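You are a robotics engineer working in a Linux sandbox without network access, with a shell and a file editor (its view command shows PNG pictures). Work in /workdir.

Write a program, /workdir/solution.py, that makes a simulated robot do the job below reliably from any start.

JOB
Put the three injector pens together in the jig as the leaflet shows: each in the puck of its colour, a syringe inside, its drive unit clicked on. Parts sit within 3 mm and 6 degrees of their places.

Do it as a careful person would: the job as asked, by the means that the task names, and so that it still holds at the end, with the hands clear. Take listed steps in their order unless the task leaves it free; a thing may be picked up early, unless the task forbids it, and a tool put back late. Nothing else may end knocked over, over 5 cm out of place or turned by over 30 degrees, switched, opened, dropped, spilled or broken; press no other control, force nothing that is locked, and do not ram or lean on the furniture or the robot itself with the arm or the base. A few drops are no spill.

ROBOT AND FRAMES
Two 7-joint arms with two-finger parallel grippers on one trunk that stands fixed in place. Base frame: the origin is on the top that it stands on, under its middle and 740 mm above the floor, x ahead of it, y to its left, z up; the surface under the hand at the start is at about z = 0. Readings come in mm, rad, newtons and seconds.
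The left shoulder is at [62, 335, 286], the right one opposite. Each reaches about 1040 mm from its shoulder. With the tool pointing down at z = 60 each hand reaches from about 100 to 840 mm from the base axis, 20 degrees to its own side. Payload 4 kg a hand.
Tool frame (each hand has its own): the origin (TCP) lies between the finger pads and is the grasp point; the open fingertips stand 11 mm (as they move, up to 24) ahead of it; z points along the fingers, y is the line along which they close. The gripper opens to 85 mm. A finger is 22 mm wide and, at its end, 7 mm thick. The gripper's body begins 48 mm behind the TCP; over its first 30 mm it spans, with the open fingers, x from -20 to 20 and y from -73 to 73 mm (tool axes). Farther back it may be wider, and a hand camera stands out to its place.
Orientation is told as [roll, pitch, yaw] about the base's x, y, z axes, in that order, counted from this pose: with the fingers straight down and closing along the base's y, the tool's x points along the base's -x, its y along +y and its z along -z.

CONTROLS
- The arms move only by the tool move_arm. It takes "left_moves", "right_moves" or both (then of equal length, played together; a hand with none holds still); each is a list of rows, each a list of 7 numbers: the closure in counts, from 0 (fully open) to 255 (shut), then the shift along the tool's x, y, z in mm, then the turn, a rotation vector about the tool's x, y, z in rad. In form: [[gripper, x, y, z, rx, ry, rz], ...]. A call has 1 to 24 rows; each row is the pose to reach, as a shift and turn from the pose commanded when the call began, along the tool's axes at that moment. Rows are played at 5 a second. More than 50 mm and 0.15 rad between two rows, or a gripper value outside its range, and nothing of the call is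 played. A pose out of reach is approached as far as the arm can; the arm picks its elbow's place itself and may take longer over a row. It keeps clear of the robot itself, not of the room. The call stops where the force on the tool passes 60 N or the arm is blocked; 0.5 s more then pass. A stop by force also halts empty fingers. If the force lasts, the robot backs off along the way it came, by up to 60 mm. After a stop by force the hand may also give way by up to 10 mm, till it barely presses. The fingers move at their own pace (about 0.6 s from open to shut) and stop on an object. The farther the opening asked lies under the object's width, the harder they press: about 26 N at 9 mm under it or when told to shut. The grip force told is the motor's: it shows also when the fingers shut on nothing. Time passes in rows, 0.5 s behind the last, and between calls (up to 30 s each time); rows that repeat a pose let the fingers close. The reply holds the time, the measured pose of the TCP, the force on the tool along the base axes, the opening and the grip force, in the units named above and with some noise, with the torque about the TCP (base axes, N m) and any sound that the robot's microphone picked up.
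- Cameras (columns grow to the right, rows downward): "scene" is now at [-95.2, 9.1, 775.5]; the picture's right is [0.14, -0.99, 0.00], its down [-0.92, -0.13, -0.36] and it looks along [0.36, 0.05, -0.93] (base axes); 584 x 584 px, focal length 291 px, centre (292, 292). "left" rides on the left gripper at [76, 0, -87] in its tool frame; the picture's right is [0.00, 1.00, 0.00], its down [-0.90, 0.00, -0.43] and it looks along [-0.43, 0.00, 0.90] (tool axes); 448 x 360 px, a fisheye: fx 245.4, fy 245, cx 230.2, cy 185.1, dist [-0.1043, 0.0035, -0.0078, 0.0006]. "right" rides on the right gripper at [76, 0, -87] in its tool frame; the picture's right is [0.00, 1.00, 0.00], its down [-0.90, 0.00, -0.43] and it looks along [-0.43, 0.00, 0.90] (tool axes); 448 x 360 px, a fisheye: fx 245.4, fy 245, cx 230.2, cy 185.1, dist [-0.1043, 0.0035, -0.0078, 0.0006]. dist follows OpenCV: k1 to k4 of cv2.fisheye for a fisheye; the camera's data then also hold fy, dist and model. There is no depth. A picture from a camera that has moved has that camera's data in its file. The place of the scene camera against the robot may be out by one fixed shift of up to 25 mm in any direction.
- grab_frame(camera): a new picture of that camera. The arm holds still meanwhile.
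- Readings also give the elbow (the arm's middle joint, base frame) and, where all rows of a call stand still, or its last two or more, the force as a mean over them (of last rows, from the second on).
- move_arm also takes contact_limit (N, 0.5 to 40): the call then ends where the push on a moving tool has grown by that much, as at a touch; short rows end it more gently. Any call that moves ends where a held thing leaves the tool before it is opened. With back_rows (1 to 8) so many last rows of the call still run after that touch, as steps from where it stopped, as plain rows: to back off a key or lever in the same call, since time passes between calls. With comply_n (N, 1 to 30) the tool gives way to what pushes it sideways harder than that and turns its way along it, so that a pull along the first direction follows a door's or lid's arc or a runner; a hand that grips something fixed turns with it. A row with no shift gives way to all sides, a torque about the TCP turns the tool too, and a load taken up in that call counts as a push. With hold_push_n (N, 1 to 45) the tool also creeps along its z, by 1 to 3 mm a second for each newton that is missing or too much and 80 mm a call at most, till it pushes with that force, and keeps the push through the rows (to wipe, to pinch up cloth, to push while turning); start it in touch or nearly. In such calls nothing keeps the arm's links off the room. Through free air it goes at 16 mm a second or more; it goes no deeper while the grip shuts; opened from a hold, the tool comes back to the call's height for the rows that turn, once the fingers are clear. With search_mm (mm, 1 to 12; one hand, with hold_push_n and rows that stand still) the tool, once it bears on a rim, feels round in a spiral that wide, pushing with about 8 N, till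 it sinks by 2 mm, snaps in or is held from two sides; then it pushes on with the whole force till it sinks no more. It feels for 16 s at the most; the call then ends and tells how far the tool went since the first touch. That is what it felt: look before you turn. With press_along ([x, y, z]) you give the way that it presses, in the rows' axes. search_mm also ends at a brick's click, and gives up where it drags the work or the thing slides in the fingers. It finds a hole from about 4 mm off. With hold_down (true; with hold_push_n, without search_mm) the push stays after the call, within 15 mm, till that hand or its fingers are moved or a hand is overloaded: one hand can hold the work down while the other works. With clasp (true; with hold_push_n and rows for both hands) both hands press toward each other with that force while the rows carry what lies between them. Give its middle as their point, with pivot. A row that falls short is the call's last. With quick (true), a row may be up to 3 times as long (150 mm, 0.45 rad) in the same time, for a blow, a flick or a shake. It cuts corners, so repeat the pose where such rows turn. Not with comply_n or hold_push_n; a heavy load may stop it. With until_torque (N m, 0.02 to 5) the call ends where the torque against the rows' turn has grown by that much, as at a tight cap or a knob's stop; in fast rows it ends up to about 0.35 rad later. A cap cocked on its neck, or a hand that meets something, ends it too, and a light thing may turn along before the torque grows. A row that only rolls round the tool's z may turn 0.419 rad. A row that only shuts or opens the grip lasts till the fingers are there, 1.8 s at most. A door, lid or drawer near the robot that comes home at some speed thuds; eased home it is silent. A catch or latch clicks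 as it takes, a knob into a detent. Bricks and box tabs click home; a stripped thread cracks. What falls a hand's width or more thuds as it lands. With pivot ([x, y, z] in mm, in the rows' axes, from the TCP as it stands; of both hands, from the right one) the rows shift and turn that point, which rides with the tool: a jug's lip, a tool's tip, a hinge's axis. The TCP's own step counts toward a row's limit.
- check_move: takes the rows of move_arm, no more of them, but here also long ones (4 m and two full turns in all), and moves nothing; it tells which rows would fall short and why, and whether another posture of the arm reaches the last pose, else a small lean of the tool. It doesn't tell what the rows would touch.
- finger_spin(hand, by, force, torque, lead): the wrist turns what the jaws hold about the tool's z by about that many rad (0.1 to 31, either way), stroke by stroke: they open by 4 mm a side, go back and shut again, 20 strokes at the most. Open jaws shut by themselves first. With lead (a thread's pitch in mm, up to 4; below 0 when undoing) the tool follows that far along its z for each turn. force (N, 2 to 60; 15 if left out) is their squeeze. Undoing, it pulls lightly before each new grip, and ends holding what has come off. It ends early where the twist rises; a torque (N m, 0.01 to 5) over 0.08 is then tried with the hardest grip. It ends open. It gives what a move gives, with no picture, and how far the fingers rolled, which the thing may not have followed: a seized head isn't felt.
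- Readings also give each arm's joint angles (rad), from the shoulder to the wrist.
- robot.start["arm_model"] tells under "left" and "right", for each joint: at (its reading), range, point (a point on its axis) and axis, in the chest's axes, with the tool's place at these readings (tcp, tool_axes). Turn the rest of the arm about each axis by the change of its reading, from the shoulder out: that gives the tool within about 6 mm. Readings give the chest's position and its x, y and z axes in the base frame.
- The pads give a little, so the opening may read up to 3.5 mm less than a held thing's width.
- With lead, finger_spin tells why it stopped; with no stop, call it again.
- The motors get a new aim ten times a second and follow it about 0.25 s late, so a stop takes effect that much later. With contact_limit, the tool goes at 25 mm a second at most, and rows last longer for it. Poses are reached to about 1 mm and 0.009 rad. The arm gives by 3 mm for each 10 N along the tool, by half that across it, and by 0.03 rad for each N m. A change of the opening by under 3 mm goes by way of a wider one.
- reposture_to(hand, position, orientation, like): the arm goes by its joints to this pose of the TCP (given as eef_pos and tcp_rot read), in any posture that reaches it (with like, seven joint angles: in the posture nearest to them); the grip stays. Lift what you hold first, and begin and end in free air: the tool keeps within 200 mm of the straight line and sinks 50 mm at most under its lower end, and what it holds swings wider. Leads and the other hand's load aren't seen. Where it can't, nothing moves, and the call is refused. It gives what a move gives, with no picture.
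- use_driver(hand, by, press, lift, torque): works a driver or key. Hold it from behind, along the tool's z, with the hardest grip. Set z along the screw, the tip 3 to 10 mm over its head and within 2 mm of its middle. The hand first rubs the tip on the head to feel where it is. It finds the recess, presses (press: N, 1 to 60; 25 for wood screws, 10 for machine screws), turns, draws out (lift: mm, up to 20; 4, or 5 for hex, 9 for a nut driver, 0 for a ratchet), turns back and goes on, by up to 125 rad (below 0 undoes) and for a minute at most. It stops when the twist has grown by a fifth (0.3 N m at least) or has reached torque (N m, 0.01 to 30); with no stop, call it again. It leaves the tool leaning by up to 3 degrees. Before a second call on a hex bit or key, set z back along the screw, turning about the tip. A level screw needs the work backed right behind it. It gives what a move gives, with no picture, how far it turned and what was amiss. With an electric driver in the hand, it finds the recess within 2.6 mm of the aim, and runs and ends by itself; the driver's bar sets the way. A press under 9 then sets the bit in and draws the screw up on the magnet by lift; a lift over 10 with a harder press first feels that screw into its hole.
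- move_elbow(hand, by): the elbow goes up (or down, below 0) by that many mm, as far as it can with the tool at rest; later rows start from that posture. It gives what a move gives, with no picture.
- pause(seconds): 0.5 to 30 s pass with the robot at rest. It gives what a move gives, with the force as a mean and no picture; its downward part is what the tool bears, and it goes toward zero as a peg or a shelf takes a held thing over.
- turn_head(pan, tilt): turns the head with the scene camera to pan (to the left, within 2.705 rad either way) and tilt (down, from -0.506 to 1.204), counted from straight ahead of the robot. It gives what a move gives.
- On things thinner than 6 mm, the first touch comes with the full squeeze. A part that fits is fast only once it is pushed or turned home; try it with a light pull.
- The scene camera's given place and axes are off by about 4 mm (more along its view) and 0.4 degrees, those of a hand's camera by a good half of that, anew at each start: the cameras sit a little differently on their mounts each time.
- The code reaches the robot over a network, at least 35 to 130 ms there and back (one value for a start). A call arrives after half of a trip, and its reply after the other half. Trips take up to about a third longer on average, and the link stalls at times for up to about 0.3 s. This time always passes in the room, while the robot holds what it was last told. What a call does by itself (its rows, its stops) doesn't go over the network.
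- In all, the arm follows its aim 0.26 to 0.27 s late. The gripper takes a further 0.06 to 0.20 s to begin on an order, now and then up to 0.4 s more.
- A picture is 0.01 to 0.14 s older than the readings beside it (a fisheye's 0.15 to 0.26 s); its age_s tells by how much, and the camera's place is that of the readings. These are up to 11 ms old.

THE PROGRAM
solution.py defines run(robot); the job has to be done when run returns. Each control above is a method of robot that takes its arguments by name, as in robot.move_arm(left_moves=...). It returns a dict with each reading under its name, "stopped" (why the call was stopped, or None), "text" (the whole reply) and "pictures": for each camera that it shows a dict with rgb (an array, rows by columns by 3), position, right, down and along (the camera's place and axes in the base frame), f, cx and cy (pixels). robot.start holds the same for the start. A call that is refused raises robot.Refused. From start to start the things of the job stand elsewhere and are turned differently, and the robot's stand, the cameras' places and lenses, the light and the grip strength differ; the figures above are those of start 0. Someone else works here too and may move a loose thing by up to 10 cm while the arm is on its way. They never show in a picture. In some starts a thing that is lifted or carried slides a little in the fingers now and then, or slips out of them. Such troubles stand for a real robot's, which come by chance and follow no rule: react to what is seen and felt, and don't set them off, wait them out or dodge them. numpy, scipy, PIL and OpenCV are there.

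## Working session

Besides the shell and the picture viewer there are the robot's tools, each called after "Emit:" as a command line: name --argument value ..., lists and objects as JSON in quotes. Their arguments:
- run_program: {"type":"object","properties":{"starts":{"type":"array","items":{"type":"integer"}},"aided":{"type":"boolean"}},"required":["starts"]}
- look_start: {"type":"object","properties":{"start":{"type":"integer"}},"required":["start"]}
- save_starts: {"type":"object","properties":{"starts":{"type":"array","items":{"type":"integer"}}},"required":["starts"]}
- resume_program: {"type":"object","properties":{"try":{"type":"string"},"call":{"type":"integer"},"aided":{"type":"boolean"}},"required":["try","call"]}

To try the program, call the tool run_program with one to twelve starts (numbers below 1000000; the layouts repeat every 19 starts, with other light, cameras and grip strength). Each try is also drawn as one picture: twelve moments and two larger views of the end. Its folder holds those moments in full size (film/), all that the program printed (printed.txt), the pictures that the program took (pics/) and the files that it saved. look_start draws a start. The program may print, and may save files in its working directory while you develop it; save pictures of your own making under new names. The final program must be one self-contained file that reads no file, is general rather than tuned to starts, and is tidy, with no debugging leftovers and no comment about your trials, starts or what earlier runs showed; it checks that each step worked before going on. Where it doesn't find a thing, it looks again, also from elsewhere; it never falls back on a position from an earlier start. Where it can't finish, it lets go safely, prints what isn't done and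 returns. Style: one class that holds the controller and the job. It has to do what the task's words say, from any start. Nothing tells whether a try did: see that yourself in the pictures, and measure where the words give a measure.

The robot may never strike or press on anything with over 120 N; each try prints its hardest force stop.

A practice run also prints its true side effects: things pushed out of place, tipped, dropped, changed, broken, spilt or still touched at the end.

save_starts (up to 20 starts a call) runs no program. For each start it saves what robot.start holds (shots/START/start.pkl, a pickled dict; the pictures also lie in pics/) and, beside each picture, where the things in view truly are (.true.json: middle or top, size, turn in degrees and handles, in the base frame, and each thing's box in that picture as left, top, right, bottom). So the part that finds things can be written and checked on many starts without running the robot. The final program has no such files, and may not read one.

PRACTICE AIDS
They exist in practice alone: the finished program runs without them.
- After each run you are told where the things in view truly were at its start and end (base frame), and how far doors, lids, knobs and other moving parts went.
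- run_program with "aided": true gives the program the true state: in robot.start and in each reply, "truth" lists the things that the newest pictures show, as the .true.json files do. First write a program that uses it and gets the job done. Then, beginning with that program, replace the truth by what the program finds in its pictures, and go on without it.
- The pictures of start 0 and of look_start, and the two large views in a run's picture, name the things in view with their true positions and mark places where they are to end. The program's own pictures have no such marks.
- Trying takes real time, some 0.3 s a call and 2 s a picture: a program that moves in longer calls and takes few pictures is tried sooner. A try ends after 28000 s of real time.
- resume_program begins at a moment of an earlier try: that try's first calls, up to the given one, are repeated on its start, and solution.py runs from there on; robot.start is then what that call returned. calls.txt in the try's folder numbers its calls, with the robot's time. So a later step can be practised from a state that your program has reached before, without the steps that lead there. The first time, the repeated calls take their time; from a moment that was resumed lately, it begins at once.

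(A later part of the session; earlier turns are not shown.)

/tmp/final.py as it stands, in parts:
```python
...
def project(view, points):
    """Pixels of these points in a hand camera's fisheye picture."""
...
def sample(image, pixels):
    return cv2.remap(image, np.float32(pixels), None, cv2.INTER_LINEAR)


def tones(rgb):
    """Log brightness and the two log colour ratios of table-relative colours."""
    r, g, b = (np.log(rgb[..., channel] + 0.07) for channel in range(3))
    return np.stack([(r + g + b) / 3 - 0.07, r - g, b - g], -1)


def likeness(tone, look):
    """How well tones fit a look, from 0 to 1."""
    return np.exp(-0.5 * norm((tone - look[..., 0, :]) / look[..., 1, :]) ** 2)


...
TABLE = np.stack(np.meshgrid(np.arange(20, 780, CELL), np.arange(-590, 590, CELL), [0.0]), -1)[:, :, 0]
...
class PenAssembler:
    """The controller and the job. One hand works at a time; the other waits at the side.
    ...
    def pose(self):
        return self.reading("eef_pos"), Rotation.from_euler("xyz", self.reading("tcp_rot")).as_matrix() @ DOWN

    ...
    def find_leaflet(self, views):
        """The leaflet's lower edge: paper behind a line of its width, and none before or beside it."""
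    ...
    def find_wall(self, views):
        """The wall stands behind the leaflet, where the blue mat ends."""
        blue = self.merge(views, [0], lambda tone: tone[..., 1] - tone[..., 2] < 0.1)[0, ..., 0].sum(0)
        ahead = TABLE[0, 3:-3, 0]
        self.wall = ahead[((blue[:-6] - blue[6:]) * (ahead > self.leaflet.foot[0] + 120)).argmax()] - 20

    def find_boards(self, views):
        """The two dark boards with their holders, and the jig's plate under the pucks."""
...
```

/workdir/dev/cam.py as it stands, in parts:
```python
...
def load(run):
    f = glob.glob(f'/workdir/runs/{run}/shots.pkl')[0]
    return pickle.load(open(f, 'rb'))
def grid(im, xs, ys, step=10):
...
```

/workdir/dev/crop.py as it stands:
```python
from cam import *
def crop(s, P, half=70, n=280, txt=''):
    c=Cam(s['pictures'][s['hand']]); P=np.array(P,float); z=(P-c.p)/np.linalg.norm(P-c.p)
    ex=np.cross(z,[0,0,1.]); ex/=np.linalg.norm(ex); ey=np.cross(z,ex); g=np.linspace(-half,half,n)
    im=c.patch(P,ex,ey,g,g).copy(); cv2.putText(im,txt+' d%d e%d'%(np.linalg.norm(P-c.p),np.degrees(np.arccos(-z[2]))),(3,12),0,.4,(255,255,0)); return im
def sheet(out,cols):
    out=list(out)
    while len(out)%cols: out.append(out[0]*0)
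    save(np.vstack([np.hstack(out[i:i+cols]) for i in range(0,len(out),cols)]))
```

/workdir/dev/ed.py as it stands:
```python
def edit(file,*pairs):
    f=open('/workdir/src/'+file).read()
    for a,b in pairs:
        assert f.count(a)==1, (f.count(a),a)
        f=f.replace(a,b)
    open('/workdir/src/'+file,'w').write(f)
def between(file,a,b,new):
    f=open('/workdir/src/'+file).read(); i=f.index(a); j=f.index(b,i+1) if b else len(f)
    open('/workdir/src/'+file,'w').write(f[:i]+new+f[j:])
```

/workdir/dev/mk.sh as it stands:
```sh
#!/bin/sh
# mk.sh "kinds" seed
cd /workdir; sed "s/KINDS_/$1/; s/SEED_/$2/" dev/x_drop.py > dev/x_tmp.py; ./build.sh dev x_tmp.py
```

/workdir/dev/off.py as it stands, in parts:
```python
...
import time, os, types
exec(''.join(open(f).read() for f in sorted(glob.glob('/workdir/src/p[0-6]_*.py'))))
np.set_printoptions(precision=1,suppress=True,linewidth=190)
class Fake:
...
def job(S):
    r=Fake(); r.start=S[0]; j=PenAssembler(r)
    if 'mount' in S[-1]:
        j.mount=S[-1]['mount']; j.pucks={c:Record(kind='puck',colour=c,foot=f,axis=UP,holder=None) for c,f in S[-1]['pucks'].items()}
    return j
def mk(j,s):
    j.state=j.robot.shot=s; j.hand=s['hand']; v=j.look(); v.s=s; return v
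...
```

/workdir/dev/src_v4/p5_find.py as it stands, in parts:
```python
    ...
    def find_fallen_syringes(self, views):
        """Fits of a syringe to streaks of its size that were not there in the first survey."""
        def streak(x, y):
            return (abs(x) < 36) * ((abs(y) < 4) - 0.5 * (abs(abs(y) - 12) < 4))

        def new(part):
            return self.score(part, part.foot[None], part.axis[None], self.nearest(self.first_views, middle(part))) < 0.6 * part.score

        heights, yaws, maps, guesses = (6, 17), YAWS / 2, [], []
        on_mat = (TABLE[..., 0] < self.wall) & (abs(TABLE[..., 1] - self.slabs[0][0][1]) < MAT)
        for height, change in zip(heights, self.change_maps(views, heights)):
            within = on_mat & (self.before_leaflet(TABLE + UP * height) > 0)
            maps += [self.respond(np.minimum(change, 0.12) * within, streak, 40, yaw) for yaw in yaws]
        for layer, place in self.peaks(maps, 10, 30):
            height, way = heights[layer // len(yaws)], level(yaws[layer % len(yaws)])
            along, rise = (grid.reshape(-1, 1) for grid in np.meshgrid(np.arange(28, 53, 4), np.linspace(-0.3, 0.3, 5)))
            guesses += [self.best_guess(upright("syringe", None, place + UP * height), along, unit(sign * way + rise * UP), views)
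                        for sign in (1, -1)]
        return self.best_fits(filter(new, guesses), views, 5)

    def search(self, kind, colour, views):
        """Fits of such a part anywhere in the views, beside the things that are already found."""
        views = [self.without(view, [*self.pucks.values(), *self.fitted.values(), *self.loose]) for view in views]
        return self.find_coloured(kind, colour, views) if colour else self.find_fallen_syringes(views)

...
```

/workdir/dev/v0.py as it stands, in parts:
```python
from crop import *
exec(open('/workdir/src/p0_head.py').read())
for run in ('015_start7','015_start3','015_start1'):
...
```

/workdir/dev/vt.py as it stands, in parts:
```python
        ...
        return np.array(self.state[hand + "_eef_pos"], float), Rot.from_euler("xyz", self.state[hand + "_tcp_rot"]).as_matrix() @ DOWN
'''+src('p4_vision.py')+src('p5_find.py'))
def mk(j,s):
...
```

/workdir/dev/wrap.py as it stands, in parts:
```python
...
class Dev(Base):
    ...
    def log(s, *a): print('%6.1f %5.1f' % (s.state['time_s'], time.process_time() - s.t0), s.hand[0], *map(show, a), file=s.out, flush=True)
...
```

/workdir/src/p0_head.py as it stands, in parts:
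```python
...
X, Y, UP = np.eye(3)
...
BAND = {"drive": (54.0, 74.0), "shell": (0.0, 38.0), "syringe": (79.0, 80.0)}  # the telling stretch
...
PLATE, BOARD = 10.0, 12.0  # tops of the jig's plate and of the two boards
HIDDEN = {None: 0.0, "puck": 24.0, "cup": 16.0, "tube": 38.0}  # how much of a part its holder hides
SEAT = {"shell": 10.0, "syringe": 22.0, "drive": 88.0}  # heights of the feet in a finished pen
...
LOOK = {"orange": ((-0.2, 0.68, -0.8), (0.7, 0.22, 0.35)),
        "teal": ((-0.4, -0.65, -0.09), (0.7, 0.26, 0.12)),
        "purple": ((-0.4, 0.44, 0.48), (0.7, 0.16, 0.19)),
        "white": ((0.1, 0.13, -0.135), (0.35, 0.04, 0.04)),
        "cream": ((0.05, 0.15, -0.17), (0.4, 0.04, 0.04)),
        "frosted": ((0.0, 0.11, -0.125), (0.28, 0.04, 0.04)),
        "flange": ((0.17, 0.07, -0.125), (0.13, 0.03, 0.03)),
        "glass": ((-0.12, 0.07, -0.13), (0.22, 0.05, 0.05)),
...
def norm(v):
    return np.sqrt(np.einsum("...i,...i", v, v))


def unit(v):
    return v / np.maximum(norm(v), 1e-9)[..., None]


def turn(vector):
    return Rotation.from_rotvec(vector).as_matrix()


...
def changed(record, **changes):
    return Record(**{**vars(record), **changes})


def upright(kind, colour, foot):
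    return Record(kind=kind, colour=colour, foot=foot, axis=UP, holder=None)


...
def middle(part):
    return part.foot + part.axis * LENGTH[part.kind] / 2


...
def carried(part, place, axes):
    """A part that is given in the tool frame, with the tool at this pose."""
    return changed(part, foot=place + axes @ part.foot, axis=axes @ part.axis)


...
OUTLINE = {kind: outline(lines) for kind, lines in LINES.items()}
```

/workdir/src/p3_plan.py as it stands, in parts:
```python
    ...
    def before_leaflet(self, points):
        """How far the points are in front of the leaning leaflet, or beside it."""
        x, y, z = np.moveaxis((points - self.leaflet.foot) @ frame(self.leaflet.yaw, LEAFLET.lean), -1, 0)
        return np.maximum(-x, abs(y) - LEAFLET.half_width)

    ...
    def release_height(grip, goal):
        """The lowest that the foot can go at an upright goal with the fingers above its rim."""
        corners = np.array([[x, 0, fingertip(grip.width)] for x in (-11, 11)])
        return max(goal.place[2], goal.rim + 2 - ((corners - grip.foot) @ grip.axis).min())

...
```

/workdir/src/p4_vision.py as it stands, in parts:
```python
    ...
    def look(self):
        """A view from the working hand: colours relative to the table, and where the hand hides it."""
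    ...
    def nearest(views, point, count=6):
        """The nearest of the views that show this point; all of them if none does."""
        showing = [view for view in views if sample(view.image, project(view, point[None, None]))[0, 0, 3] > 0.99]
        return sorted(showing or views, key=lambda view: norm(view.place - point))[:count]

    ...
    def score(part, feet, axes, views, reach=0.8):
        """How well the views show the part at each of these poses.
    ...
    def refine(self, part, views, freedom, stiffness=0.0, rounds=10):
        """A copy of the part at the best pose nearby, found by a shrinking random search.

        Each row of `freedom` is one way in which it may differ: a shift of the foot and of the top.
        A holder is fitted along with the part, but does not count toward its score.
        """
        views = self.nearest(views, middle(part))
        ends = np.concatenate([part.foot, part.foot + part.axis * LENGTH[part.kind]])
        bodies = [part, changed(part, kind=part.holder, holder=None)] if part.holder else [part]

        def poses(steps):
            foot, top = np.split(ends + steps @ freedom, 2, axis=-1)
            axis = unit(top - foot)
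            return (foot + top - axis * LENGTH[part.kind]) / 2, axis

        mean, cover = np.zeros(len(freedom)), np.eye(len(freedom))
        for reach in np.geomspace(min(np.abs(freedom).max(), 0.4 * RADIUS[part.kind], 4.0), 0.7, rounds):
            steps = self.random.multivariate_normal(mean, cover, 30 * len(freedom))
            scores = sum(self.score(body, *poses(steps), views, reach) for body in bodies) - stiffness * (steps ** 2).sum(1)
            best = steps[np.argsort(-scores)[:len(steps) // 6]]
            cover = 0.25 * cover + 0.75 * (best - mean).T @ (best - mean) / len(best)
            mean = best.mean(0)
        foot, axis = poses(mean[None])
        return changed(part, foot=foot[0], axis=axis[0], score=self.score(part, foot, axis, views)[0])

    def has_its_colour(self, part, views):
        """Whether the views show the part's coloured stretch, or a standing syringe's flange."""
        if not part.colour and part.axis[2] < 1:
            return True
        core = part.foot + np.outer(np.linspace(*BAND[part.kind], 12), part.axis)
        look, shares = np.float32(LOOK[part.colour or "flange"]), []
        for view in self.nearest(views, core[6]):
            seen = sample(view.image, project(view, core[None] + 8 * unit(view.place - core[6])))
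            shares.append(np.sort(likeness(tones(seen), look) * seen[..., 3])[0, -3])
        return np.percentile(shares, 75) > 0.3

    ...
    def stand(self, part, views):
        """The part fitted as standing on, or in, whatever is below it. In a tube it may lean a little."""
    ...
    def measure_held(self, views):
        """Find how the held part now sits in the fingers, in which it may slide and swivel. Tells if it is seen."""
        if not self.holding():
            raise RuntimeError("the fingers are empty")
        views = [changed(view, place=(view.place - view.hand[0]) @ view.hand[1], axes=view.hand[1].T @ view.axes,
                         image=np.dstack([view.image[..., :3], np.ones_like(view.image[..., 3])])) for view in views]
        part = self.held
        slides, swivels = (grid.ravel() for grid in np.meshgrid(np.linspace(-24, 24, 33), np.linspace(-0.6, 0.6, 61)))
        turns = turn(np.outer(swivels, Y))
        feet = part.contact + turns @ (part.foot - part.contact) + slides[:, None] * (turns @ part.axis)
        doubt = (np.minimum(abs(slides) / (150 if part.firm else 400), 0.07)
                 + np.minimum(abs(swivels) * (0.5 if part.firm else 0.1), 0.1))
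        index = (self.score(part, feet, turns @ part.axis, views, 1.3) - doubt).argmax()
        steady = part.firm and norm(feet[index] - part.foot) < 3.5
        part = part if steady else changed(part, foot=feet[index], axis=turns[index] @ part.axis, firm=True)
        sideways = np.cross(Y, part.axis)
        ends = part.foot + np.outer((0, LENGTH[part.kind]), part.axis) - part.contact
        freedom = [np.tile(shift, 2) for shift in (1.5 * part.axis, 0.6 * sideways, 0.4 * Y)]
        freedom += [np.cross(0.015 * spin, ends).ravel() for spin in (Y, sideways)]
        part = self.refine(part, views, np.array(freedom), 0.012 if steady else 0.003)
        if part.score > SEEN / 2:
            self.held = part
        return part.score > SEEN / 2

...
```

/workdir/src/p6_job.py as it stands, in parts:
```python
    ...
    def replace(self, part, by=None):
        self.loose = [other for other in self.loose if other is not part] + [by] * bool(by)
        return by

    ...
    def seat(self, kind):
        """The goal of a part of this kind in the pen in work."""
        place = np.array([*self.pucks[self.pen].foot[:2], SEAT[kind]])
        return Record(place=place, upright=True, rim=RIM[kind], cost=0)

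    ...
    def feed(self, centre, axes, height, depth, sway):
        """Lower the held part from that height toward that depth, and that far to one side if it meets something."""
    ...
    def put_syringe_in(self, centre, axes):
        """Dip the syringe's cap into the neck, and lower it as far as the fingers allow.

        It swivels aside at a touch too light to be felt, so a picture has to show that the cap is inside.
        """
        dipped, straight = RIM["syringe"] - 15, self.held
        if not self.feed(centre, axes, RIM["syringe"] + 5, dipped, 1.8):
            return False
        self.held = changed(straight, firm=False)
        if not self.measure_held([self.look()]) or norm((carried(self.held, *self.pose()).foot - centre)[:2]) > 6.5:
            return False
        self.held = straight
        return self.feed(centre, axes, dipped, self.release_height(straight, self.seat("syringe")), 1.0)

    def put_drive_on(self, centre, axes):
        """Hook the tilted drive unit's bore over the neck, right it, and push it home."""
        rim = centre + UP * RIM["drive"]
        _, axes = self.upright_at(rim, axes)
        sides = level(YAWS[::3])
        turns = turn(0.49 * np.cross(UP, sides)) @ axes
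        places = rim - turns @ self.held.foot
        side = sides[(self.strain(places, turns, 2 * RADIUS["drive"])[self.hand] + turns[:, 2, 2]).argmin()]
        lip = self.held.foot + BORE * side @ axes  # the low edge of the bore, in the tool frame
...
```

View /workdir/runs/025_start121/film.png

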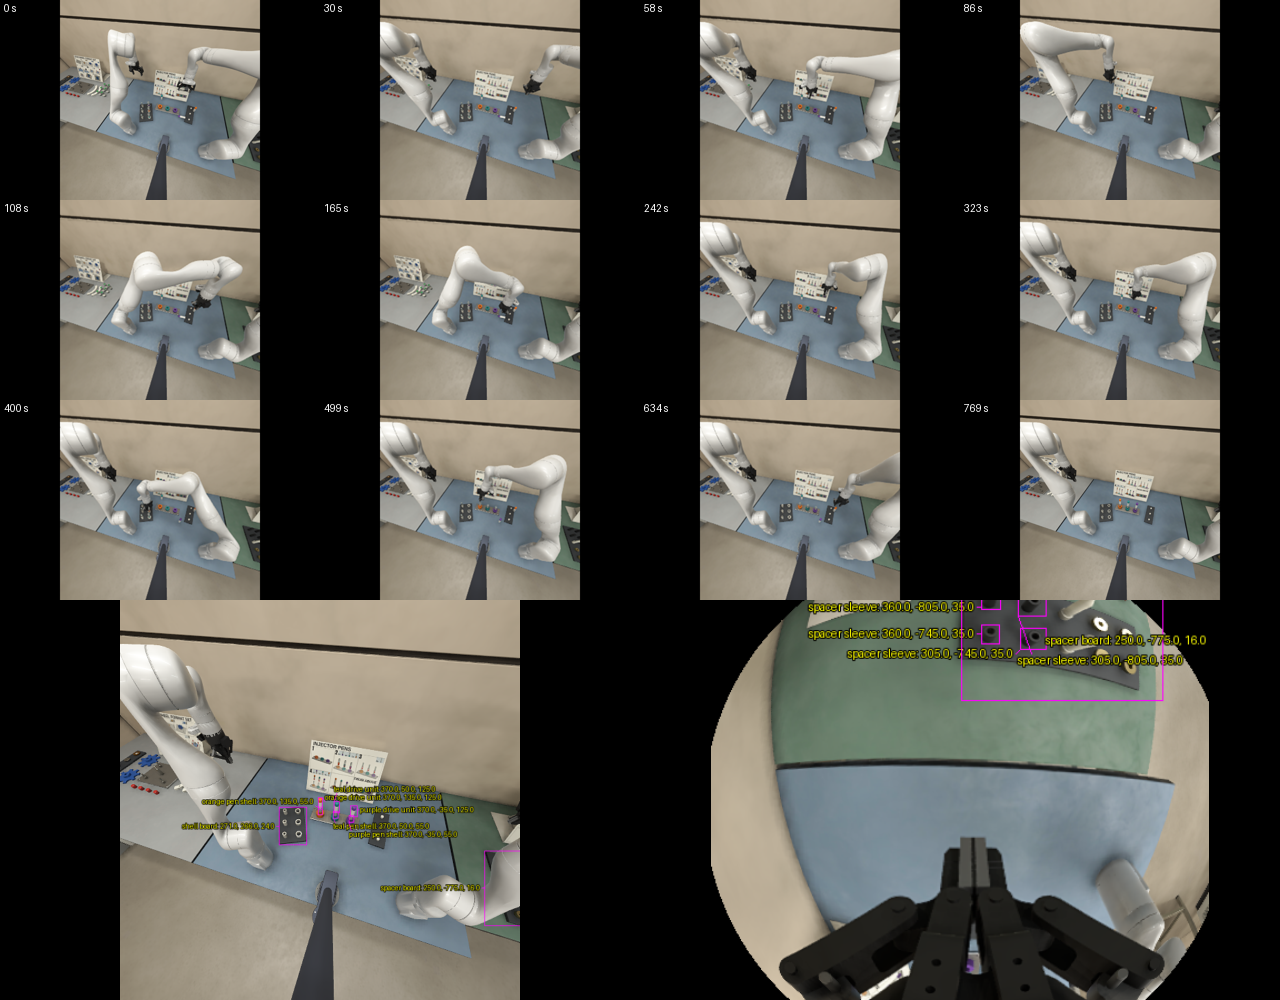

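```bash
cd /workdir && ls -la runs/025_start121/ && cat > dev/g1.py <<'E'
import sys; sys.path.insert(0,'dev')
from off import *
for run in sys.argv[1:]:
    S=load(run); j=job(S)
    V=[mk(j,s) for s in S[:20] if 'survey' in s['tag'] and 'look_round' not in s['tag'] or 'look_at_jig' in s['tag']]
    T={}
    for s in S[:20]:
        for t in s['truth']:
            if 'syringe' in t['name']: T[tuple(np.round(np.array(t['centre'])/20))]=t
    j.find_leaflet(V); j.find_wall(V); j.find_boards(V); j.views=V
    out=[]
    for h in j.holders:
        if h.kind=='tube':
            g=upright('syringe',None,h.foot); f=j.stand(g,V)
            def shares(part):
                core = part.foot + np.outer(np.linspace(*BAND[part.kind], 12), part.axis); look=np.float32(LOOK['flange']); R=[];TT=[]
                for view in j.nearest(V, core[6]):
                    seen = sample(view.image, project(view, core[None] + 8 * unit(view.place - core[6])))
                    R.append(np.sort(likeness(tones(seen), look) * seen[..., 3])[0, -3]); TT.append(tones(seen)[0,6])
                return np.percentile(R,75), np.median(TT,0)
            a,b=shares(g),shares(f)
            out.append('s%.2f col %.2f/%.2f tone %s off %.1f'%(f.score,a[0],b[0],np.array2string(b[1],precision=2),norm(f.foot-g.foot)))
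    print(run[4:],len(V),' | '.join(out))
E
python dev/g1.py $(cd runs; ls -d 025*)
```

```text
total 49688
drwxr-xr-x  4 agent agent     4096 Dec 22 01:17 .
drwxr-xr-x 56 agent agent     4096 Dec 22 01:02 ..
-rw-r--r--  1 agent agent     8058 Jan  1  1970 calls.txt
drwxr-xr-x  2 agent agent     4096 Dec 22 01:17 film
-rw-r--r--  1 agent agent   978911 Jan  1  1970 film.png
-rw-r--r--  1 agent agent    10876 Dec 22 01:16 log.txt
drwxr-xr-x  2 agent agent    12288 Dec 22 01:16 pics
-rw-r--r--  1 agent agent       57 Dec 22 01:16 printed.txt
-rw-r--r--  1 agent agent 49755301 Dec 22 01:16 shots.pkl
-rw-r--r--  1 agent agent    90623 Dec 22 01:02 solution.py
start114 20 s0.31 col 0.40/0.40 tone [ 0.12  0.05 -0.11] off 1.8 | s0.36 col 0.93/0.91 tone [ 0.14  0.06 -0.12] off 2.0 | s0.39 col 0.93/0.94 tone [ 0.21  0.06 -0.13] off 2.8
start115 20 s0.38 col 0.89/0.84 tone [ 0.08  0.06 -0.12] off 2.5 | s0.35 col 0.82/0.96 tone [ 0.09  0.06 -0.11] off 3.8 | s0.40 col 0.91/0.92 tone [ 0.12  0.06 -0.12] off 4.8
start116 20 s0.47 col 0.92/0.96 tone [ 0.13  0.06 -0.13] off 3.6 | s0.44 col 0.96/0.95 tone [ 0.16  0.07 -0.11] off 3.3 | s0.37 col 0.92/0.93 tone [ 0.17  0.07 -0.12] off 1.8
start117 20 s0.48 col 0.98/0.97 tone [ 0.14  0.07 -0.12] off 1.9 | s0.43 col 0.98/0.97 tone [ 0.19  0.07 -0.12] off 2.0 | s0.38 col 0.48/0.48 tone [ 0.22  0.07 -0.13] off 1.2
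start118 20 s0.41 col 0.88/0.84 tone [ 0.14  0.06 -0.12] off 1.8 | s0.42 col 0.91/0.93 tone [ 0.12  0.06 -0.13] off 1.9 | s0.43 col 0.84/0.87 tone [ 0.11  0.07 -0.13] off 3.1
start119 20 s0.36 col 0.81/0.87 tone [ 0.2   0.06 -0.11] off 2.8 | s0.36 col 0.48/0.91 tone [ 0.11  0.06 -0.1 ] off 2.7 | s0.40 col 0.89/0.89 tone [ 0.15  0.06 -0.11] off 1.9
start120 20 s0.44 col 0.89/0.88 tone [ 0.14  0.07 -0.11] off 0.8 | s0.39 col 0.83/0.82 tone [ 0.16  0.07 -0.11] off 1.0 | s0.41 col 0.91/0.90 tone [ 0.18  0.07 -0.11] off 1.1
start121 20 s0.30 col 0.38/0.29 tone [ 0.03  0.06 -0.09] off 3.1 | s0.34 col 0.67/0.62 tone [ 0.1   0.05 -0.09] off 2.4 | s0.38 col 0.83/0.75 tone [ 0.16  0.06 -0.1 ] off 1.8
start122 20 s0.38 col 0.81/0.75 tone [ 0.1   0.05 -0.11] off 1.8 | s0.36 col 0.80/0.83 tone [ 0.16  0.06 -0.12] off 1.5 | s0.43 col 0.92/0.86 tone [ 0.19  0.06 -0.13] off 2.1
start123 20 s0.40 col 0.85/0.93 tone [ 0.1   0.06 -0.1 ] off 0.9 | s0.43 col 0.88/0.88 tone [ 0.18  0.08 -0.11] off 1.5 | s0.45 col 0.89/0.92 tone [ 0.17  0.07 -0.11] off 2.0
start124 20 s0.43 col 0.83/0.77 tone [ 0.2   0.07 -0.11] off 1.3 | s0.42 col 0.94/0.93 tone [ 0.16  0.06 -0.11] off 1.8 | s0.41 col 0.97/0.94 tone [ 0.18  0.07 -0.1 ] off 2.2
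start125 20 s0.34 col 0.68/0.79 tone [ 0.14  0.05 -0.11] off 3.0 | s0.37 col 0.85/0.89 tone [ 0.14  0.06 -0.11] off 2.2 | s0.38 col 0.87/0.82 tone [ 0.23  0.06 -0.12] off 1.3
```

```bash
cd /workdir && cat > dev/g2.py <<'E'
import sys; sys.path.insert(0,'dev')
from off import *
def shares(j,V,part,look):
    core = part.foot + np.outer(np.linspace(*BAND[part.kind], 12), part.axis); look=np.float32(look); R=[]
    for view in j.nearest(V, core[6]):
        seen = sample(view.image, project(view, core[None] + 8 * unit(view.place - core[6])))
        R.append(np.sort(likeness(tones(seen), look) * seen[..., 3])[0, -3])
    return np.percentile(R,75)
L2=((0.13,0.06,-0.11),(0.16,0.035,0.035))
for run in sys.argv[1:]:
    S=load(run); j=job(S)
    V=[mk(j,s) for s in S[:20] if 'survey' in s['tag'] and 'look_round' not in s['tag'] or 'look_at_jig' in s['tag']]
    j.find_leaflet(V); j.find_wall(V); j.find_boards(V); j.views=V
    W=[mk(j,s) for s in S[20:] if 'survey' in s['tag'] and s['pen'] or 'review' in s['tag']]
    out=[]
    for U in (V,W):
      for h in j.holders:
        if h.kind=='tube':
            g=upright('syringe',None,h.foot); f=j.stand(g,U)
            out.append('s%.2f %.2f>%.2f'%(f.score,shares(j,U,f,LOOK['flange']),shares(j,U,f,L2)))
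      out.append('')
    print(run[4:],len(W),' | '.join(out))
E
python dev/g2.py $(cd runs; ls -d 025*)
```

```text
start114 4 s0.31 0.40>0.69 | s0.36 0.91>0.81 | s0.39 0.94>0.83 |  | s0.04 0.00>0.00 | s0.04 0.00>0.00 | s0.01 0.00>0.00 | 
start115 4 s0.38 0.84>0.75 | s0.35 0.96>0.78 | s0.40 0.92>0.81 |  | s0.05 0.00>0.00 | s0.02 0.00>0.00 | s0.02 0.00>0.00 | 
start116 4 s0.47 0.96>0.92 | s0.44 0.95>0.72 | s0.37 0.93>0.68 |  | s0.02 0.00>0.00 | s0.02 0.00>0.00 | s0.02 0.00>0.00 | 
start117 4 s0.48 0.97>0.87 | s0.43 0.97>0.84 | s0.38 0.48>0.50 |  | s0.02 0.00>0.00 | s0.02 0.00>0.00 | s0.01 0.00>0.00 | 
start118 4 s0.41 0.84>0.88 | s0.42 0.93>0.84 | s0.43 0.87>0.81 |  | s0.09 0.00>0.00 | s0.02 0.00>0.00 | s0.02 0.00>0.00 | 
start119 4 s0.36 0.87>0.78 | s0.36 0.91>0.80 | s0.40 0.89>0.81 |  | s0.08 0.00>0.00 | s0.03 0.00>0.00 | s0.02 0.00>0.00 | 
start120 4 s0.44 0.88>0.95 | s0.39 0.82>0.92 | s0.41 0.90>0.93 |  | s0.02 0.00>0.00 | s0.02 0.00>0.00 | s0.03 0.00>0.00 | 
start121 14 s0.30 0.29>0.73 | s0.34 0.62>0.80 | s0.38 0.75>0.91 |  | s0.24 0.57>0.83 | s0.11 0.00>0.00 | s0.05 0.00>0.00 | 
start122 4 s0.38 0.75>0.82 | s0.36 0.83>0.81 | s0.43 0.86>0.80 |  | s0.03 0.00>0.00 | s0.03 0.00>0.00 | s0.02 0.00>0.00 | 
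start123 4 s0.40 0.93>0.85 | s0.43 0.88>0.82 | s0.45 0.92>0.91 |  | s0.03 0.00>0.00 | s0.02 0.00>0.00 | s0.02 0.00>0.00 | 
start124 4 s0.43 0.77>0.83 | s0.42 0.93>0.86 | s0.41 0.94>0.74 |  | s0.01 0.00>0.00 | s0.02 0.00>0.00 | s0.02 0.00>0.00 | 
start125 4 s0.34 0.79>0.79 | s0.37 0.89>0.79 | s0.38 0.82>0.74 |  | s0.03 0.00>0.00 | s0.00 0.00>0.00 | s0.02 0.00>0.00 | 
```

```bash
cd /workdir && cat > /tmp/e.py <<'E'
import sys; sys.path.insert(0,'dev')
from ed import *
edit('p0_head.py',('"flange": ((0.17, 0.07, -0.125), (0.13, 0.03, 0.03))','"flange": ((0.15, 0.065, -0.115), (0.15, 0.035, 0.035))'))
edit('p4_vision.py',('np.percentile(shares, 75) > 0.3','np.percentile(shares, 75) > 0.25'))
edit('p5_find.py',('(self.before_leaflet(TABLE + UP * height) > 0)\n            maps','(self.before_leaflet(TABLE + UP * height) > (0 if self.first_views else 20))\n            maps'))
E
python /tmp/e.py; grep -n -B8 -A10 -- '-> False' runs/025_start120/log.txt | cut -c1-190 | head -50; python - <<'E'
import re,glob,numpy as np
for kind in ('sh','sy','dr'):
    E=[];Sc=[]
    for f in glob.glob('/workdir/runs/025*/log.txt'):
        for l in open(f):
            m=re.search(r'held #\d+ <\w?%s .*? s([\d.]+)> dfoot \[(.*?)\] .*err\[(.*?)\]'%kind,l)
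            if m: E.append(np.r_[np.array(m[3].split(),float),np.array(m[2].split(),float)]); Sc.append(float(m[1]))
    E=np.array(E); print(kind,len(E),'err mean',E.mean(0).round(1),'sd',E.std(0).round(1),'max',abs(E).max(0),'score min',min(Sc))
E
```

```text
31- 237.9  31.3 l confirm purple -> <psh [269.3 -35.1  55. ] s0.47>
32- 237.9  31.5 l PICK <sy [214.4 328.1  52. ] s0.41> left  gap 35 cost 1.6 pitch -30 contact [0. 0. 7.] s 79 lean 30
33- 242.3  31.6 l   measure #35 <sy [214.7 328.8  52. ] s0.42> d [0.3 0.7 0. ] err[-1.3  0.8  0. ] tilt 0/0
34- 245.8  31.8 l   measure #36 <sy [214.5 328.6  52. ] s0.35> d [-0.1 -0.2  0. ] err[-1.5  0.6  0. ] tilt 0/0
35- 255.6  32.3 l   held #38 <sy [269.5 135.1 184.1] ax(0.01 0.01 1.00) s0.30> dfoot [0.2 0.8 0.3] daxis [-0.  -0.4  0. ] err[-0.5  1.1 -0.9] tilt 1/2 gap 14.0 
36- 255.6  32.5 l   measure #38 <osh [268.6 136.6  55. ] s0.39> d [-1.1  1.4  0. ] err[-1.4  1.6  0. ] tilt 0/0
37- 261.8  32.5 l feed orange -> True foot [269.5 136.9  85.8]
38- 261.8  32.7 l   held #39 <sy [265.5 145.3 124.9] ax(0.09 -0.22 0.97) s0.30> dfoot [-16.1  -1.9   9.3] daxis [12.   1.6 -5.2] err[-4.5 10.3 -2.1] tilt 14/1 gap 14.0 
39: 261.8  32.7 l put_syringe_in orange -> False foot [261.9 154.   86. ]
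40- 267.8  33.2 l   held #41 <sy [269.3 137.6 184. ] ax(-0.00 -0.06 1.00) s0.28> dfoot [-5.1  0.2  1.8] daxis [ 3.5  0.  -1. ] err[ 1.3 13.6 -4. ] tilt 4/13 gap 14.0 
41- 267.8  33.4 l   measure #41 <osh [269.  135.5  55. ] s0.36> d [-0.6  0.3  0. ] err[-1.   0.5  0. ] tilt 0/0
42- 274.1  33.5 l feed orange -> True foot [267.2 135.5  85.7]
43- 274.1  33.8 l   held #42 <sy [265.2 124.9 129.9] ax(0.04 0.25 0.97) s0.40> dfoot [18.7  3.6 -9.9] daxis [-13.3  -2.2   4.9] err[-0.8  1.9 -1.1] tilt 14/17 gap 14.0 
44: 274.1  33.8 l put_syringe_in orange -> False foot [263.7 115.1  91.2]
45- 279.5  34.4 l   held #44 <sy [268.5 134.5 186.2] ax(0.01 0.05 1.00) s0.36> dfoot [ 3.7  0.1 -2.3] daxis [-2.6  0.   1.5] err[-1.5  0.5  0.2] tilt 3/3 gap 14.0 
46- 279.5  34.7 l   measure #44 <osh [269.  135.1  55. ] s0.40> d [-0.6 -0.1  0. ] err[-1.   0.1  0. ] tilt 0/0
47- 286.1  34.7 l feed orange -> True foot [269.5 135.2  87. ]
48- 286.1  34.9 l   held #45 <sy [269.6 135.8 127. ] ax(-0.01 -0.02 1.00) s0.36> dfoot [-1.3 -0.2  0.8] daxis [ 0.9  0.4 -0.5] err[-0.4  0.8  0. ] tilt 1/1 gap 14.0 
49- 291.9  35.0 l feed orange -> True foot [268.8 135.1  41.9]
50- 291.9  35.0 l put_syringe_in orange -> True foot [268.8 135.1  41.9]
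51- 297.4  35.2 l   measure #46 <osh [268.8 135.2  55. ] s0.32> d [-0.9 -0.1  0. ] err[-1.2  0.2  0. ] tilt 0/0
52- 297.4  35.3 l   neck open False
53- 297.4  35.3 l confirm orange -> <sy [268.8 135.9  62. ]>
54- 297.4  35.5 l PICK <sy [284.1 323.   52. ] s0.39> left  gap 35 cost 1.1 pitch -15 contact [0. 0. 7.] s 79 lean 15
sh 36 err mean [-0.5  0.3 -0.3 -0.4  0.   0.1] sd [0.8 1.  0.7 0.7 0.5 0.6] max [2.2 3.4 2.3 3.8 1.  1.9] score min 0.38
sy 76 err mean [-0.2  0.4 -0.5  0.1  0.   0.2] sd [1.  2.1 0.9 3.1 0.8 1.8] max [ 4.5 13.6  4.  18.7  3.6  9.9] score min 0.28
dr 46 err mean [ 0.   0.   0.  -0.1  0.1 -0. ] sd [0.6 0.7 1.  1.1 0.7 0.7] max [1.5 2.1 4.9 4.8 1.7 3.1] score min 0.2
```

```bash
cd /workdir && cat dev/crop.py | head -40; cat dev/h3.py
```

```text
from cam import *
def crop(s, P, half=70, n=280, txt=''):
    c=Cam(s['pictures'][s['hand']]); P=np.array(P,float); z=(P-c.p)/np.linalg.norm(P-c.p)
    ex=np.cross(z,[0,0,1.]); ex/=np.linalg.norm(ex); ey=np.cross(z,ex); g=np.linspace(-half,half,n)
    im=c.patch(P,ex,ey,g,g).copy(); cv2.putText(im,txt+' d%d e%d'%(np.linalg.norm(P-c.p),np.degrees(np.arccos(-z[2]))),(3,12),0,.4,(255,255,0)); return im
def sheet(out,cols):
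    out=list(out)
    while len(out)%cols: out.append(out[0]*0)
    save(np.vstack([np.hstack(out[i:i+cols]) for i in range(0,len(out),cols)]))
import sys; sys.path.insert(0,'dev')
from off import *
import off
D=pickle.load(open('/tmp/held.pkl','rb'))
def test(lines):
    if lines: OUTLINE['syringe']=outline(lines)
    R=[]
    for run,i,h,V,st in D:
        r=Fake(); r.start=st; j=PenAssembler(r); j.hand=st['hand']; j.held=h; j.measure_held(V); R.append([*(j.held.foot-h.foot),j.held.score*10])
    R=np.array(R); print(R[:,0]); print(R[:,1]); print('mean',R.mean(0),'sd',R.std(0))
if __name__=='__main__':
  test(None)
  test([("sides", (1, 24), 3.9, "rubber", -0.05, -0.2), ("sides", (24, 62), 5.4, "glass", -0.1, -0.3),
                ("sides", (62, 73), 5.0, "rubber", -0.15, 0.05), ("near foot", 0.3, 2.6, "rubber", -0.05, -0.15),
                ("far foot", 0.3, 2.6, "rubber", -0.05, -0.15), ("near top", 24, 4.0, "rubber", -0.3, 0.05),("far top", 24, 3.8, "rubber", -0.3, 0.05),
                ("near foot", 62.3, 4.2, "rubber", -0.2, 0.2), ("near top", 73, 4.6, "rubber", 0.15, 0.1),
                ("near foot", 79, 7.3, "flange", 0.4, -0.05), ("far top", 80, 7.3, "flange", 0.25, 0.05)])
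```

```bash
cd /workdir && cat > dev/g3.py <<'E'
import sys; sys.path.insert(0,'dev')
from off import *
S=load(sys.argv[1]); j=job(S); out=[]
for i in map(int,sys.argv[2:]):
    s=S[i]; v=mk(j,s); h=Record(**s['held']); p=carried(h,*v.hand)
    im=s['pictures'][s['hand']]['rgb'].copy()
    im=cv2.resize(im[120:360,110:350],None,fx=2,fy=2,interpolation=cv2.INTER_CUBIC)
    for q in (project(v,p.foot+np.outer((0,24,62,80),p.axis))-(110,120))*2+0.5: cv2.circle(im,tuple(int(x) for x in q),2,(255,255,0),-1)
    cv2.putText(im,str(i),(3,12),0,.5,(255,255,0)); out.append(im)
sheet(out,3)
E
python dev/g3.py 025_start120 38 39 40 41 42 45
```

```text
(no output)
```

View /tmp/a.png

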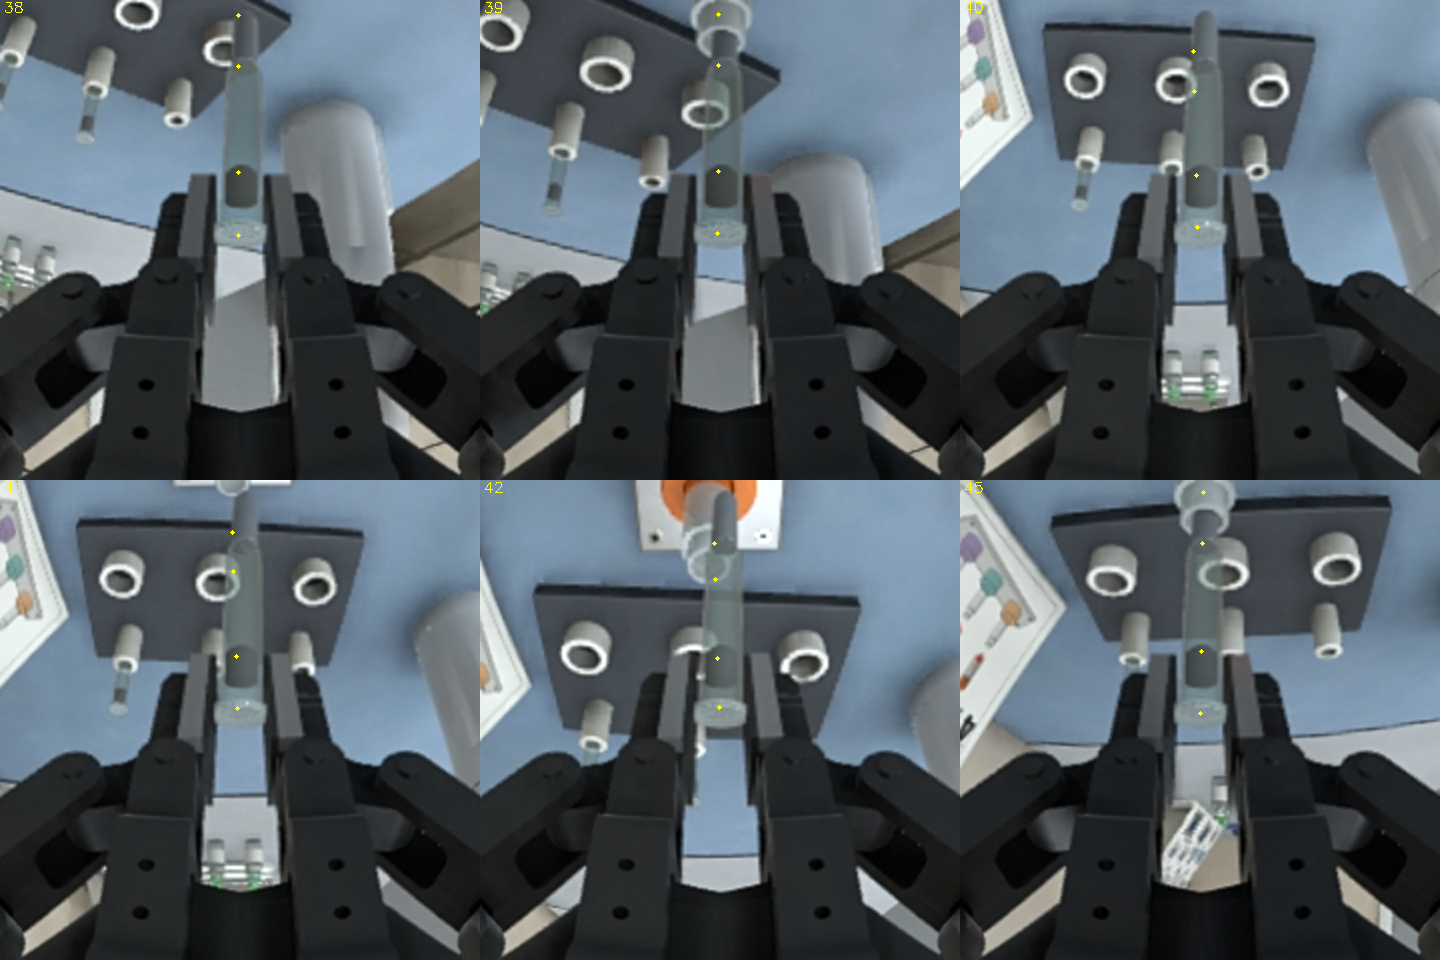

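```bash
cd /workdir && cat > /tmp/e.py <<'E'
import sys; sys.path.insert(0,'dev')
from ed import *
edit('p0_head.py',('"cup": 16.0, "tube": 38.0}  # how','"cup": 16.0, "tube": 38.0, "neck": 16.0}  # how'))
edit('p4_vision.py',('holder=None)] if part.holder else [part]','holder=None)] if part.holder in OUTLINE else [part]'),
('''        turns = turn(np.outer(swivels, Y))
        feet = part.contact + turns @ (part.foot - part.contact) + slides[:, None] * (turns @ part.axis)
''','''        turns = turn(np.outer(swivels, Y)) * (1, 0, 1)
        axes = unit(turns @ part.axis)
        feet = part.contact + turns @ (part.foot - part.contact) + slides[:, None] * axes
'''),
('self.score(part, feet, turns @ part.axis, views, 1.3)','self.score(part, feet, axes, views, 1.3)'),
('axis=turns[index] @ part.axis, firm=True','axis=axes[index], firm=True'))
between('p6_job.py','        self.held = changed(straight, firm=False)\n','    def put_drive_on','''        self.held = changed(straight, firm=False, holder="neck")
        inside = self.measure_held([self.look()]) and norm((carried(self.held, *self.pose()).foot - centre)[:2]) < 6.5
        self.held = straight
        return inside and self.feed(centre, axes, dipped, self.release_height(straight, self.seat("syringe")), 1.0)

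''')
E
python /tmp/e.py; cat > dev/g4.py <<'E'
import sys; sys.path.insert(0,'dev')
from off import *
for run in sys.argv[1:]:
    S=load(run); j=job(S); out=[]
    for i,s in enumerate(S):
        if s['tag'].endswith('put_syringe_in'):
            v=mk(j,s); h=Record(**s['held']); t=min((t for t in s['truth'] if 'syringe' in t['name']),key=lambda t:norm(middle(carried(h,*v.hand))-t['centre']))
            R=[]
            for holder in (None,'neck'):
                j.held=changed(h,holder=holder); j.measure_held([v]); p=carried(j.held,*v.hand); R.append('%.1f s%.2f'%(norm((p.foot-s['pucks'][s['pen']])[:2]),j.held.score))
            out.append('p%d t%d: '%(np.degrees(h.pitch),t['tilt'])+' > '.join(R))
    print(run[4:],' | '.join(out))
E
python dev/g4.py $(cd runs; ls -d 025*)
```

```text
start114 p-14 t1: 0.9 s0.41 > 0.9 s0.42 | p-14 t1: 1.3 s0.38 > 1.5 s0.40 | p-14 t0: 2.0 s0.35 > 0.7 s0.35
start115 p0 t1: 2.0 s0.38 > 0.7 s0.39 | p0 t1: 1.3 s0.36 > 12.2 s0.37 | p-14 t0: 0.4 s0.38 > 0.4 s0.41
start116 p-14 t1: 0.7 s0.41 > 1.3 s0.44 | p0 t1: 0.6 s0.40 > 0.4 s0.42 | p0 t2: 0.5 s0.41 > 14.2 s0.42
start117 p-14 t0: 0.6 s0.43 > 0.5 s0.46 | p-14 t0: 2.0 s0.37 > 1.6 s0.40 | p0 t1: 0.9 s0.44 > 0.9 s0.46
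start118 p-14 t1: 3.1 s0.37 > 2.3 s0.38 | p0 t0: 1.5 s0.40 > 1.0 s0.42 | p0 t1: 2.7 s0.41 > 13.4 s0.43
start119 p-14 t0: 0.3 s0.39 > 0.3 s0.40 | p0 t0: 0.3 s0.40 > 0.1 s0.42 | p-14 t0: 2.0 s0.40 > 0.9 s0.43
start120 p-29 t1: 9.6 s0.28 > 8.4 s0.30 | p-29 t17: 6.1 s0.26 > 8.0 s0.28 | p-29 t1: 9.6 s0.31 > 10.9 s0.33 | p-14 t1: 1.6 s0.39 > 1.2 s0.41 | p0 t0: 2.9 s0.43 > 1.3 s0.45
start121 p-14 t4: 3.5 s0.35 > 1.1 s0.36 | p-14 t1: 1.7 s0.37 > 0.9 s0.37 | p-14 t0: 1.9 s0.36 > 1.2 s0.38
start122 p0 t0: 0.9 s0.40 > 0.6 s0.39 | p0 t0: 2.4 s0.40 > 2.1 s0.40 | p-14 t0: 2.0 s0.38 > 1.1 s0.41
start123 p0 t0: 1.2 s0.44 > 1.4 s0.45 | p-14 t1: 4.1 s0.34 > 1.0 s0.38 | p0 t1: 3.1 s0.46 > 2.0 s0.48
start124 p0 t0: 1.2 s0.45 > 1.0 s0.45 | p0 t0: 0.7 s0.42 > 0.3 s0.43 | p0 t0: 1.7 s0.39 > 13.1 s0.43
start125 p-14 t0: 0.3 s0.42 > 0.7 s0.44 | p0 t0: 1.3 s0.37 > 1.0 s0.38 | p-14 t1: 1.6 s0.37 > 0.1 s0.39
```

```bash
cd /workdir && cat > /tmp/e.py <<'E'
import sys; sys.path.insert(0,'dev')
from ed import *
between('p4_vision.py','        slides, swivels = (grid','        feet = part.contact + turns','''        grids = np.meshgrid(np.linspace(-24, 24, 33), np.linspace(-0.6, 0.6, 61), (0, 0.02, -0.02))
        slides, swivels, leans = (grid.ravel() for grid in grids)
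        turns = turn(np.outer(swivels, Y)) @ turn(np.outer(leans, np.cross(Y, part.axis))) * (1, 0, 1)
        axes = unit(turns @ part.axis)
''')
edit('p4_vision.py',('''        doubt = (np.minimum(abs(slides) / (150 if part.firm else 400), 0.07)
''','''        doubt = (np.minimum(abs(slides) / (150 if part.firm else 400), 0.07) + abs(leans) / 2
'''))
E
python /tmp/e.py; cat > dev/g5.py <<'E'
import sys; sys.path.insert(0,'dev')
from off import *
D=[]
for run in sys.argv[1:]:
    S=load(run); j=job(S)
    for i,s in enumerate(S):
        if s['tag'].endswith('put_syringe_in'):
            v=mk(j,s); w=mk(j,S[i-1]); v.s=w.s=None; h=Record(**s['held']); t=min((t for t in s['truth'] if 'syringe' in t['name']),key=lambda t:norm(middle(carried(h,*v.hand))-t['centre']))
            D.append((run,h,v,w,t,s['pucks'][s['pen']],{k:x for k,x in s.items() if k not in('pictures','truth')}))
pickle.dump(D,open('/tmp/dip.pkl','wb'))
E
python dev/g5.py $(cd runs; ls -d 025*); cat > dev/g6.py <<'E'
import sys; sys.path.insert(0,'dev')
from off import *
D=pickle.load(open('/tmp/dip.pkl','rb'))
for firm,holder in ((False,None),(True,None),(True,'neck')):
    A=[];B=[]
    for run,h,v,w,t,puck,st in D:
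        r=Fake(); r.start=st; j=PenAssembler(r); j.hand=st['hand']
        j.held=changed(h,holder=holder,firm=firm); j.measure_held([v]); A.append(norm((carried(j.held,*v.hand).foot-puck)[:2]))
        if t['tilt']<5:
          for sw in (0.16,-0.16):
            T=turn(sw*Y); g=changed(h,foot=h.contact+T@(h.foot-h.contact),axis=T@h.axis,holder=holder,firm=firm); j.held=g; j.measure_held([w]); B.append(norm((carried(j.held,*w.hand).foot-carried(g,*w.hand).foot)[:2]))
    A=np.array(A);B=np.array(B); print(firm,holder,'inside:',A.round().astype(int),'\n  swivelled missed',(B<6.5).sum(),'of',len(B),np.sort(B)[:8],flush=True)
E
time python dev/g6.py
```

```text
False None inside: [ 1  1  2  2  1  0  1  1  1  1  2  1  3  2  5  0  0  2 10 23  9  2  2  4  2  0  1  2  2  2  4  2  1  1  2  0  1  2] 
  swivelled missed 2 of 74 [ 2.5  3.6 11.  11.  11.4 11.4 11.5 11.7]
True None inside: [0 1 1 1 0 1 1 1 0 1 2 1 2 1 3 0 0 0 2 2 1 1 2 1 1 1 1 2 1 1 1 2 1 1 2 0 1 0] 
  swivelled missed 24 of 74 [0.1 0.2 0.3 0.4 0.4 0.5 0.6 0.6]
True neck inside: [0 2 1 1 0 1 1 1 1 0 2 1 2 1 2 0 0 1 2 2 1 1 2 1 1 1 1 2 1 1 1 2 1 0 2 0 1 0] 
  swivelled missed 42 of 74 [0.1 0.2 0.3 0.4 0.4 0.5 0.5 0.5]
real	2m23.416s
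user	2m14.508s
sys	0m14.251s
```

```bash
cd /workdir && cat > /tmp/e.py <<'E'
import sys; sys.path.insert(0,'dev')
from ed import *
edit('p0_head.py',(', "neck": 16.0}','}'))
edit('p4_vision.py',('if part.holder in OUTLINE else [part]','if part.holder else [part]'))
edit('p6_job.py',(', firm=False, holder="neck")',', firm=False)'))
E
python /tmp/e.py; cat > dev/g6.py <<'E'
import sys; sys.path.insert(0,'dev')
import off,glob
from off import *
D=pickle.load(open('/tmp/dip.pkl','rb'))
for k in sys.argv[1:]:
    ns={}; exec(''.join(open(f).read() for f in sorted(glob.glob('/workdir/src/p[0-6]_*.py'))).replace('0.5 if part.firm else 0.1','0.5 if part.firm else '+k),ns)
    A=[];B=[]
    for run,h,v,w,t,puck,st in D:
        r=Fake(); r.start=st; j=ns['PenAssembler'](r); j.hand=st['hand']
        j.held=changed(h,firm=False); j.measure_held([v]); A.append(norm((carried(j.held,*v.hand).foot-puck)[:2]))
        if t['tilt']<5:
          for sw in (0.16,-0.16):
            T=turn(sw*Y); g=changed(h,foot=h.contact+T@(h.foot-h.contact),axis=T@h.axis,firm=False); j.held=g; j.measure_held([w]); B.append(norm((carried(j.held,*w.hand).foot-carried(g,*w.hand).foot)[:2]))
    A=np.array(A);B=np.array(B); print(k,'inside:',A.round().astype(int),'\n  swivelled missed',(B<6.5).sum(),'of',len(B),np.sort(B)[:8],flush=True)
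E
python dev/g6.py 0.17 & python dev/g6.py 0.25; wait
```

```text
0.25 inside: [ 1  1  2  2  1  0  1  1  1  1  2  1  3  1  5  0  0  2  2 15  1  2  2  4  1  0  1  2  2  1  4  2  1  1  2  0  1  0] 
  swivelled missed 3 of 74 [ 1.5  1.8  3.6 11.  11.  11.2 11.4 11.4]
0.17 inside: [ 1  1  2  2  1  0  1  1  1  1  2  1  3  2  5  0  0  2  2 15  9  2  2  4  2  0  1  2  2  2  4  2  1  1  2  0  1  2] 
  swivelled missed 3 of 74 [ 1.8  2.5  3.6 11.  11.  11.2 11.4 11.4]
```

```bash
cd /workdir && sed -i 's/0.5 if part.firm else 0.1/0.5 if part.firm else 0.23/' src/p4_vision.py && dev/mk.sh "('shell','syringe','drive')" 2 && rm -f runs/025_start1{14,15,16,17,18,19,22,23,24,25}/pics/*; df -h /workdir | tail -1
```

```text
1524 /tmp/final.py
/dev/vda        252G  2.5G   79G   4% /
```

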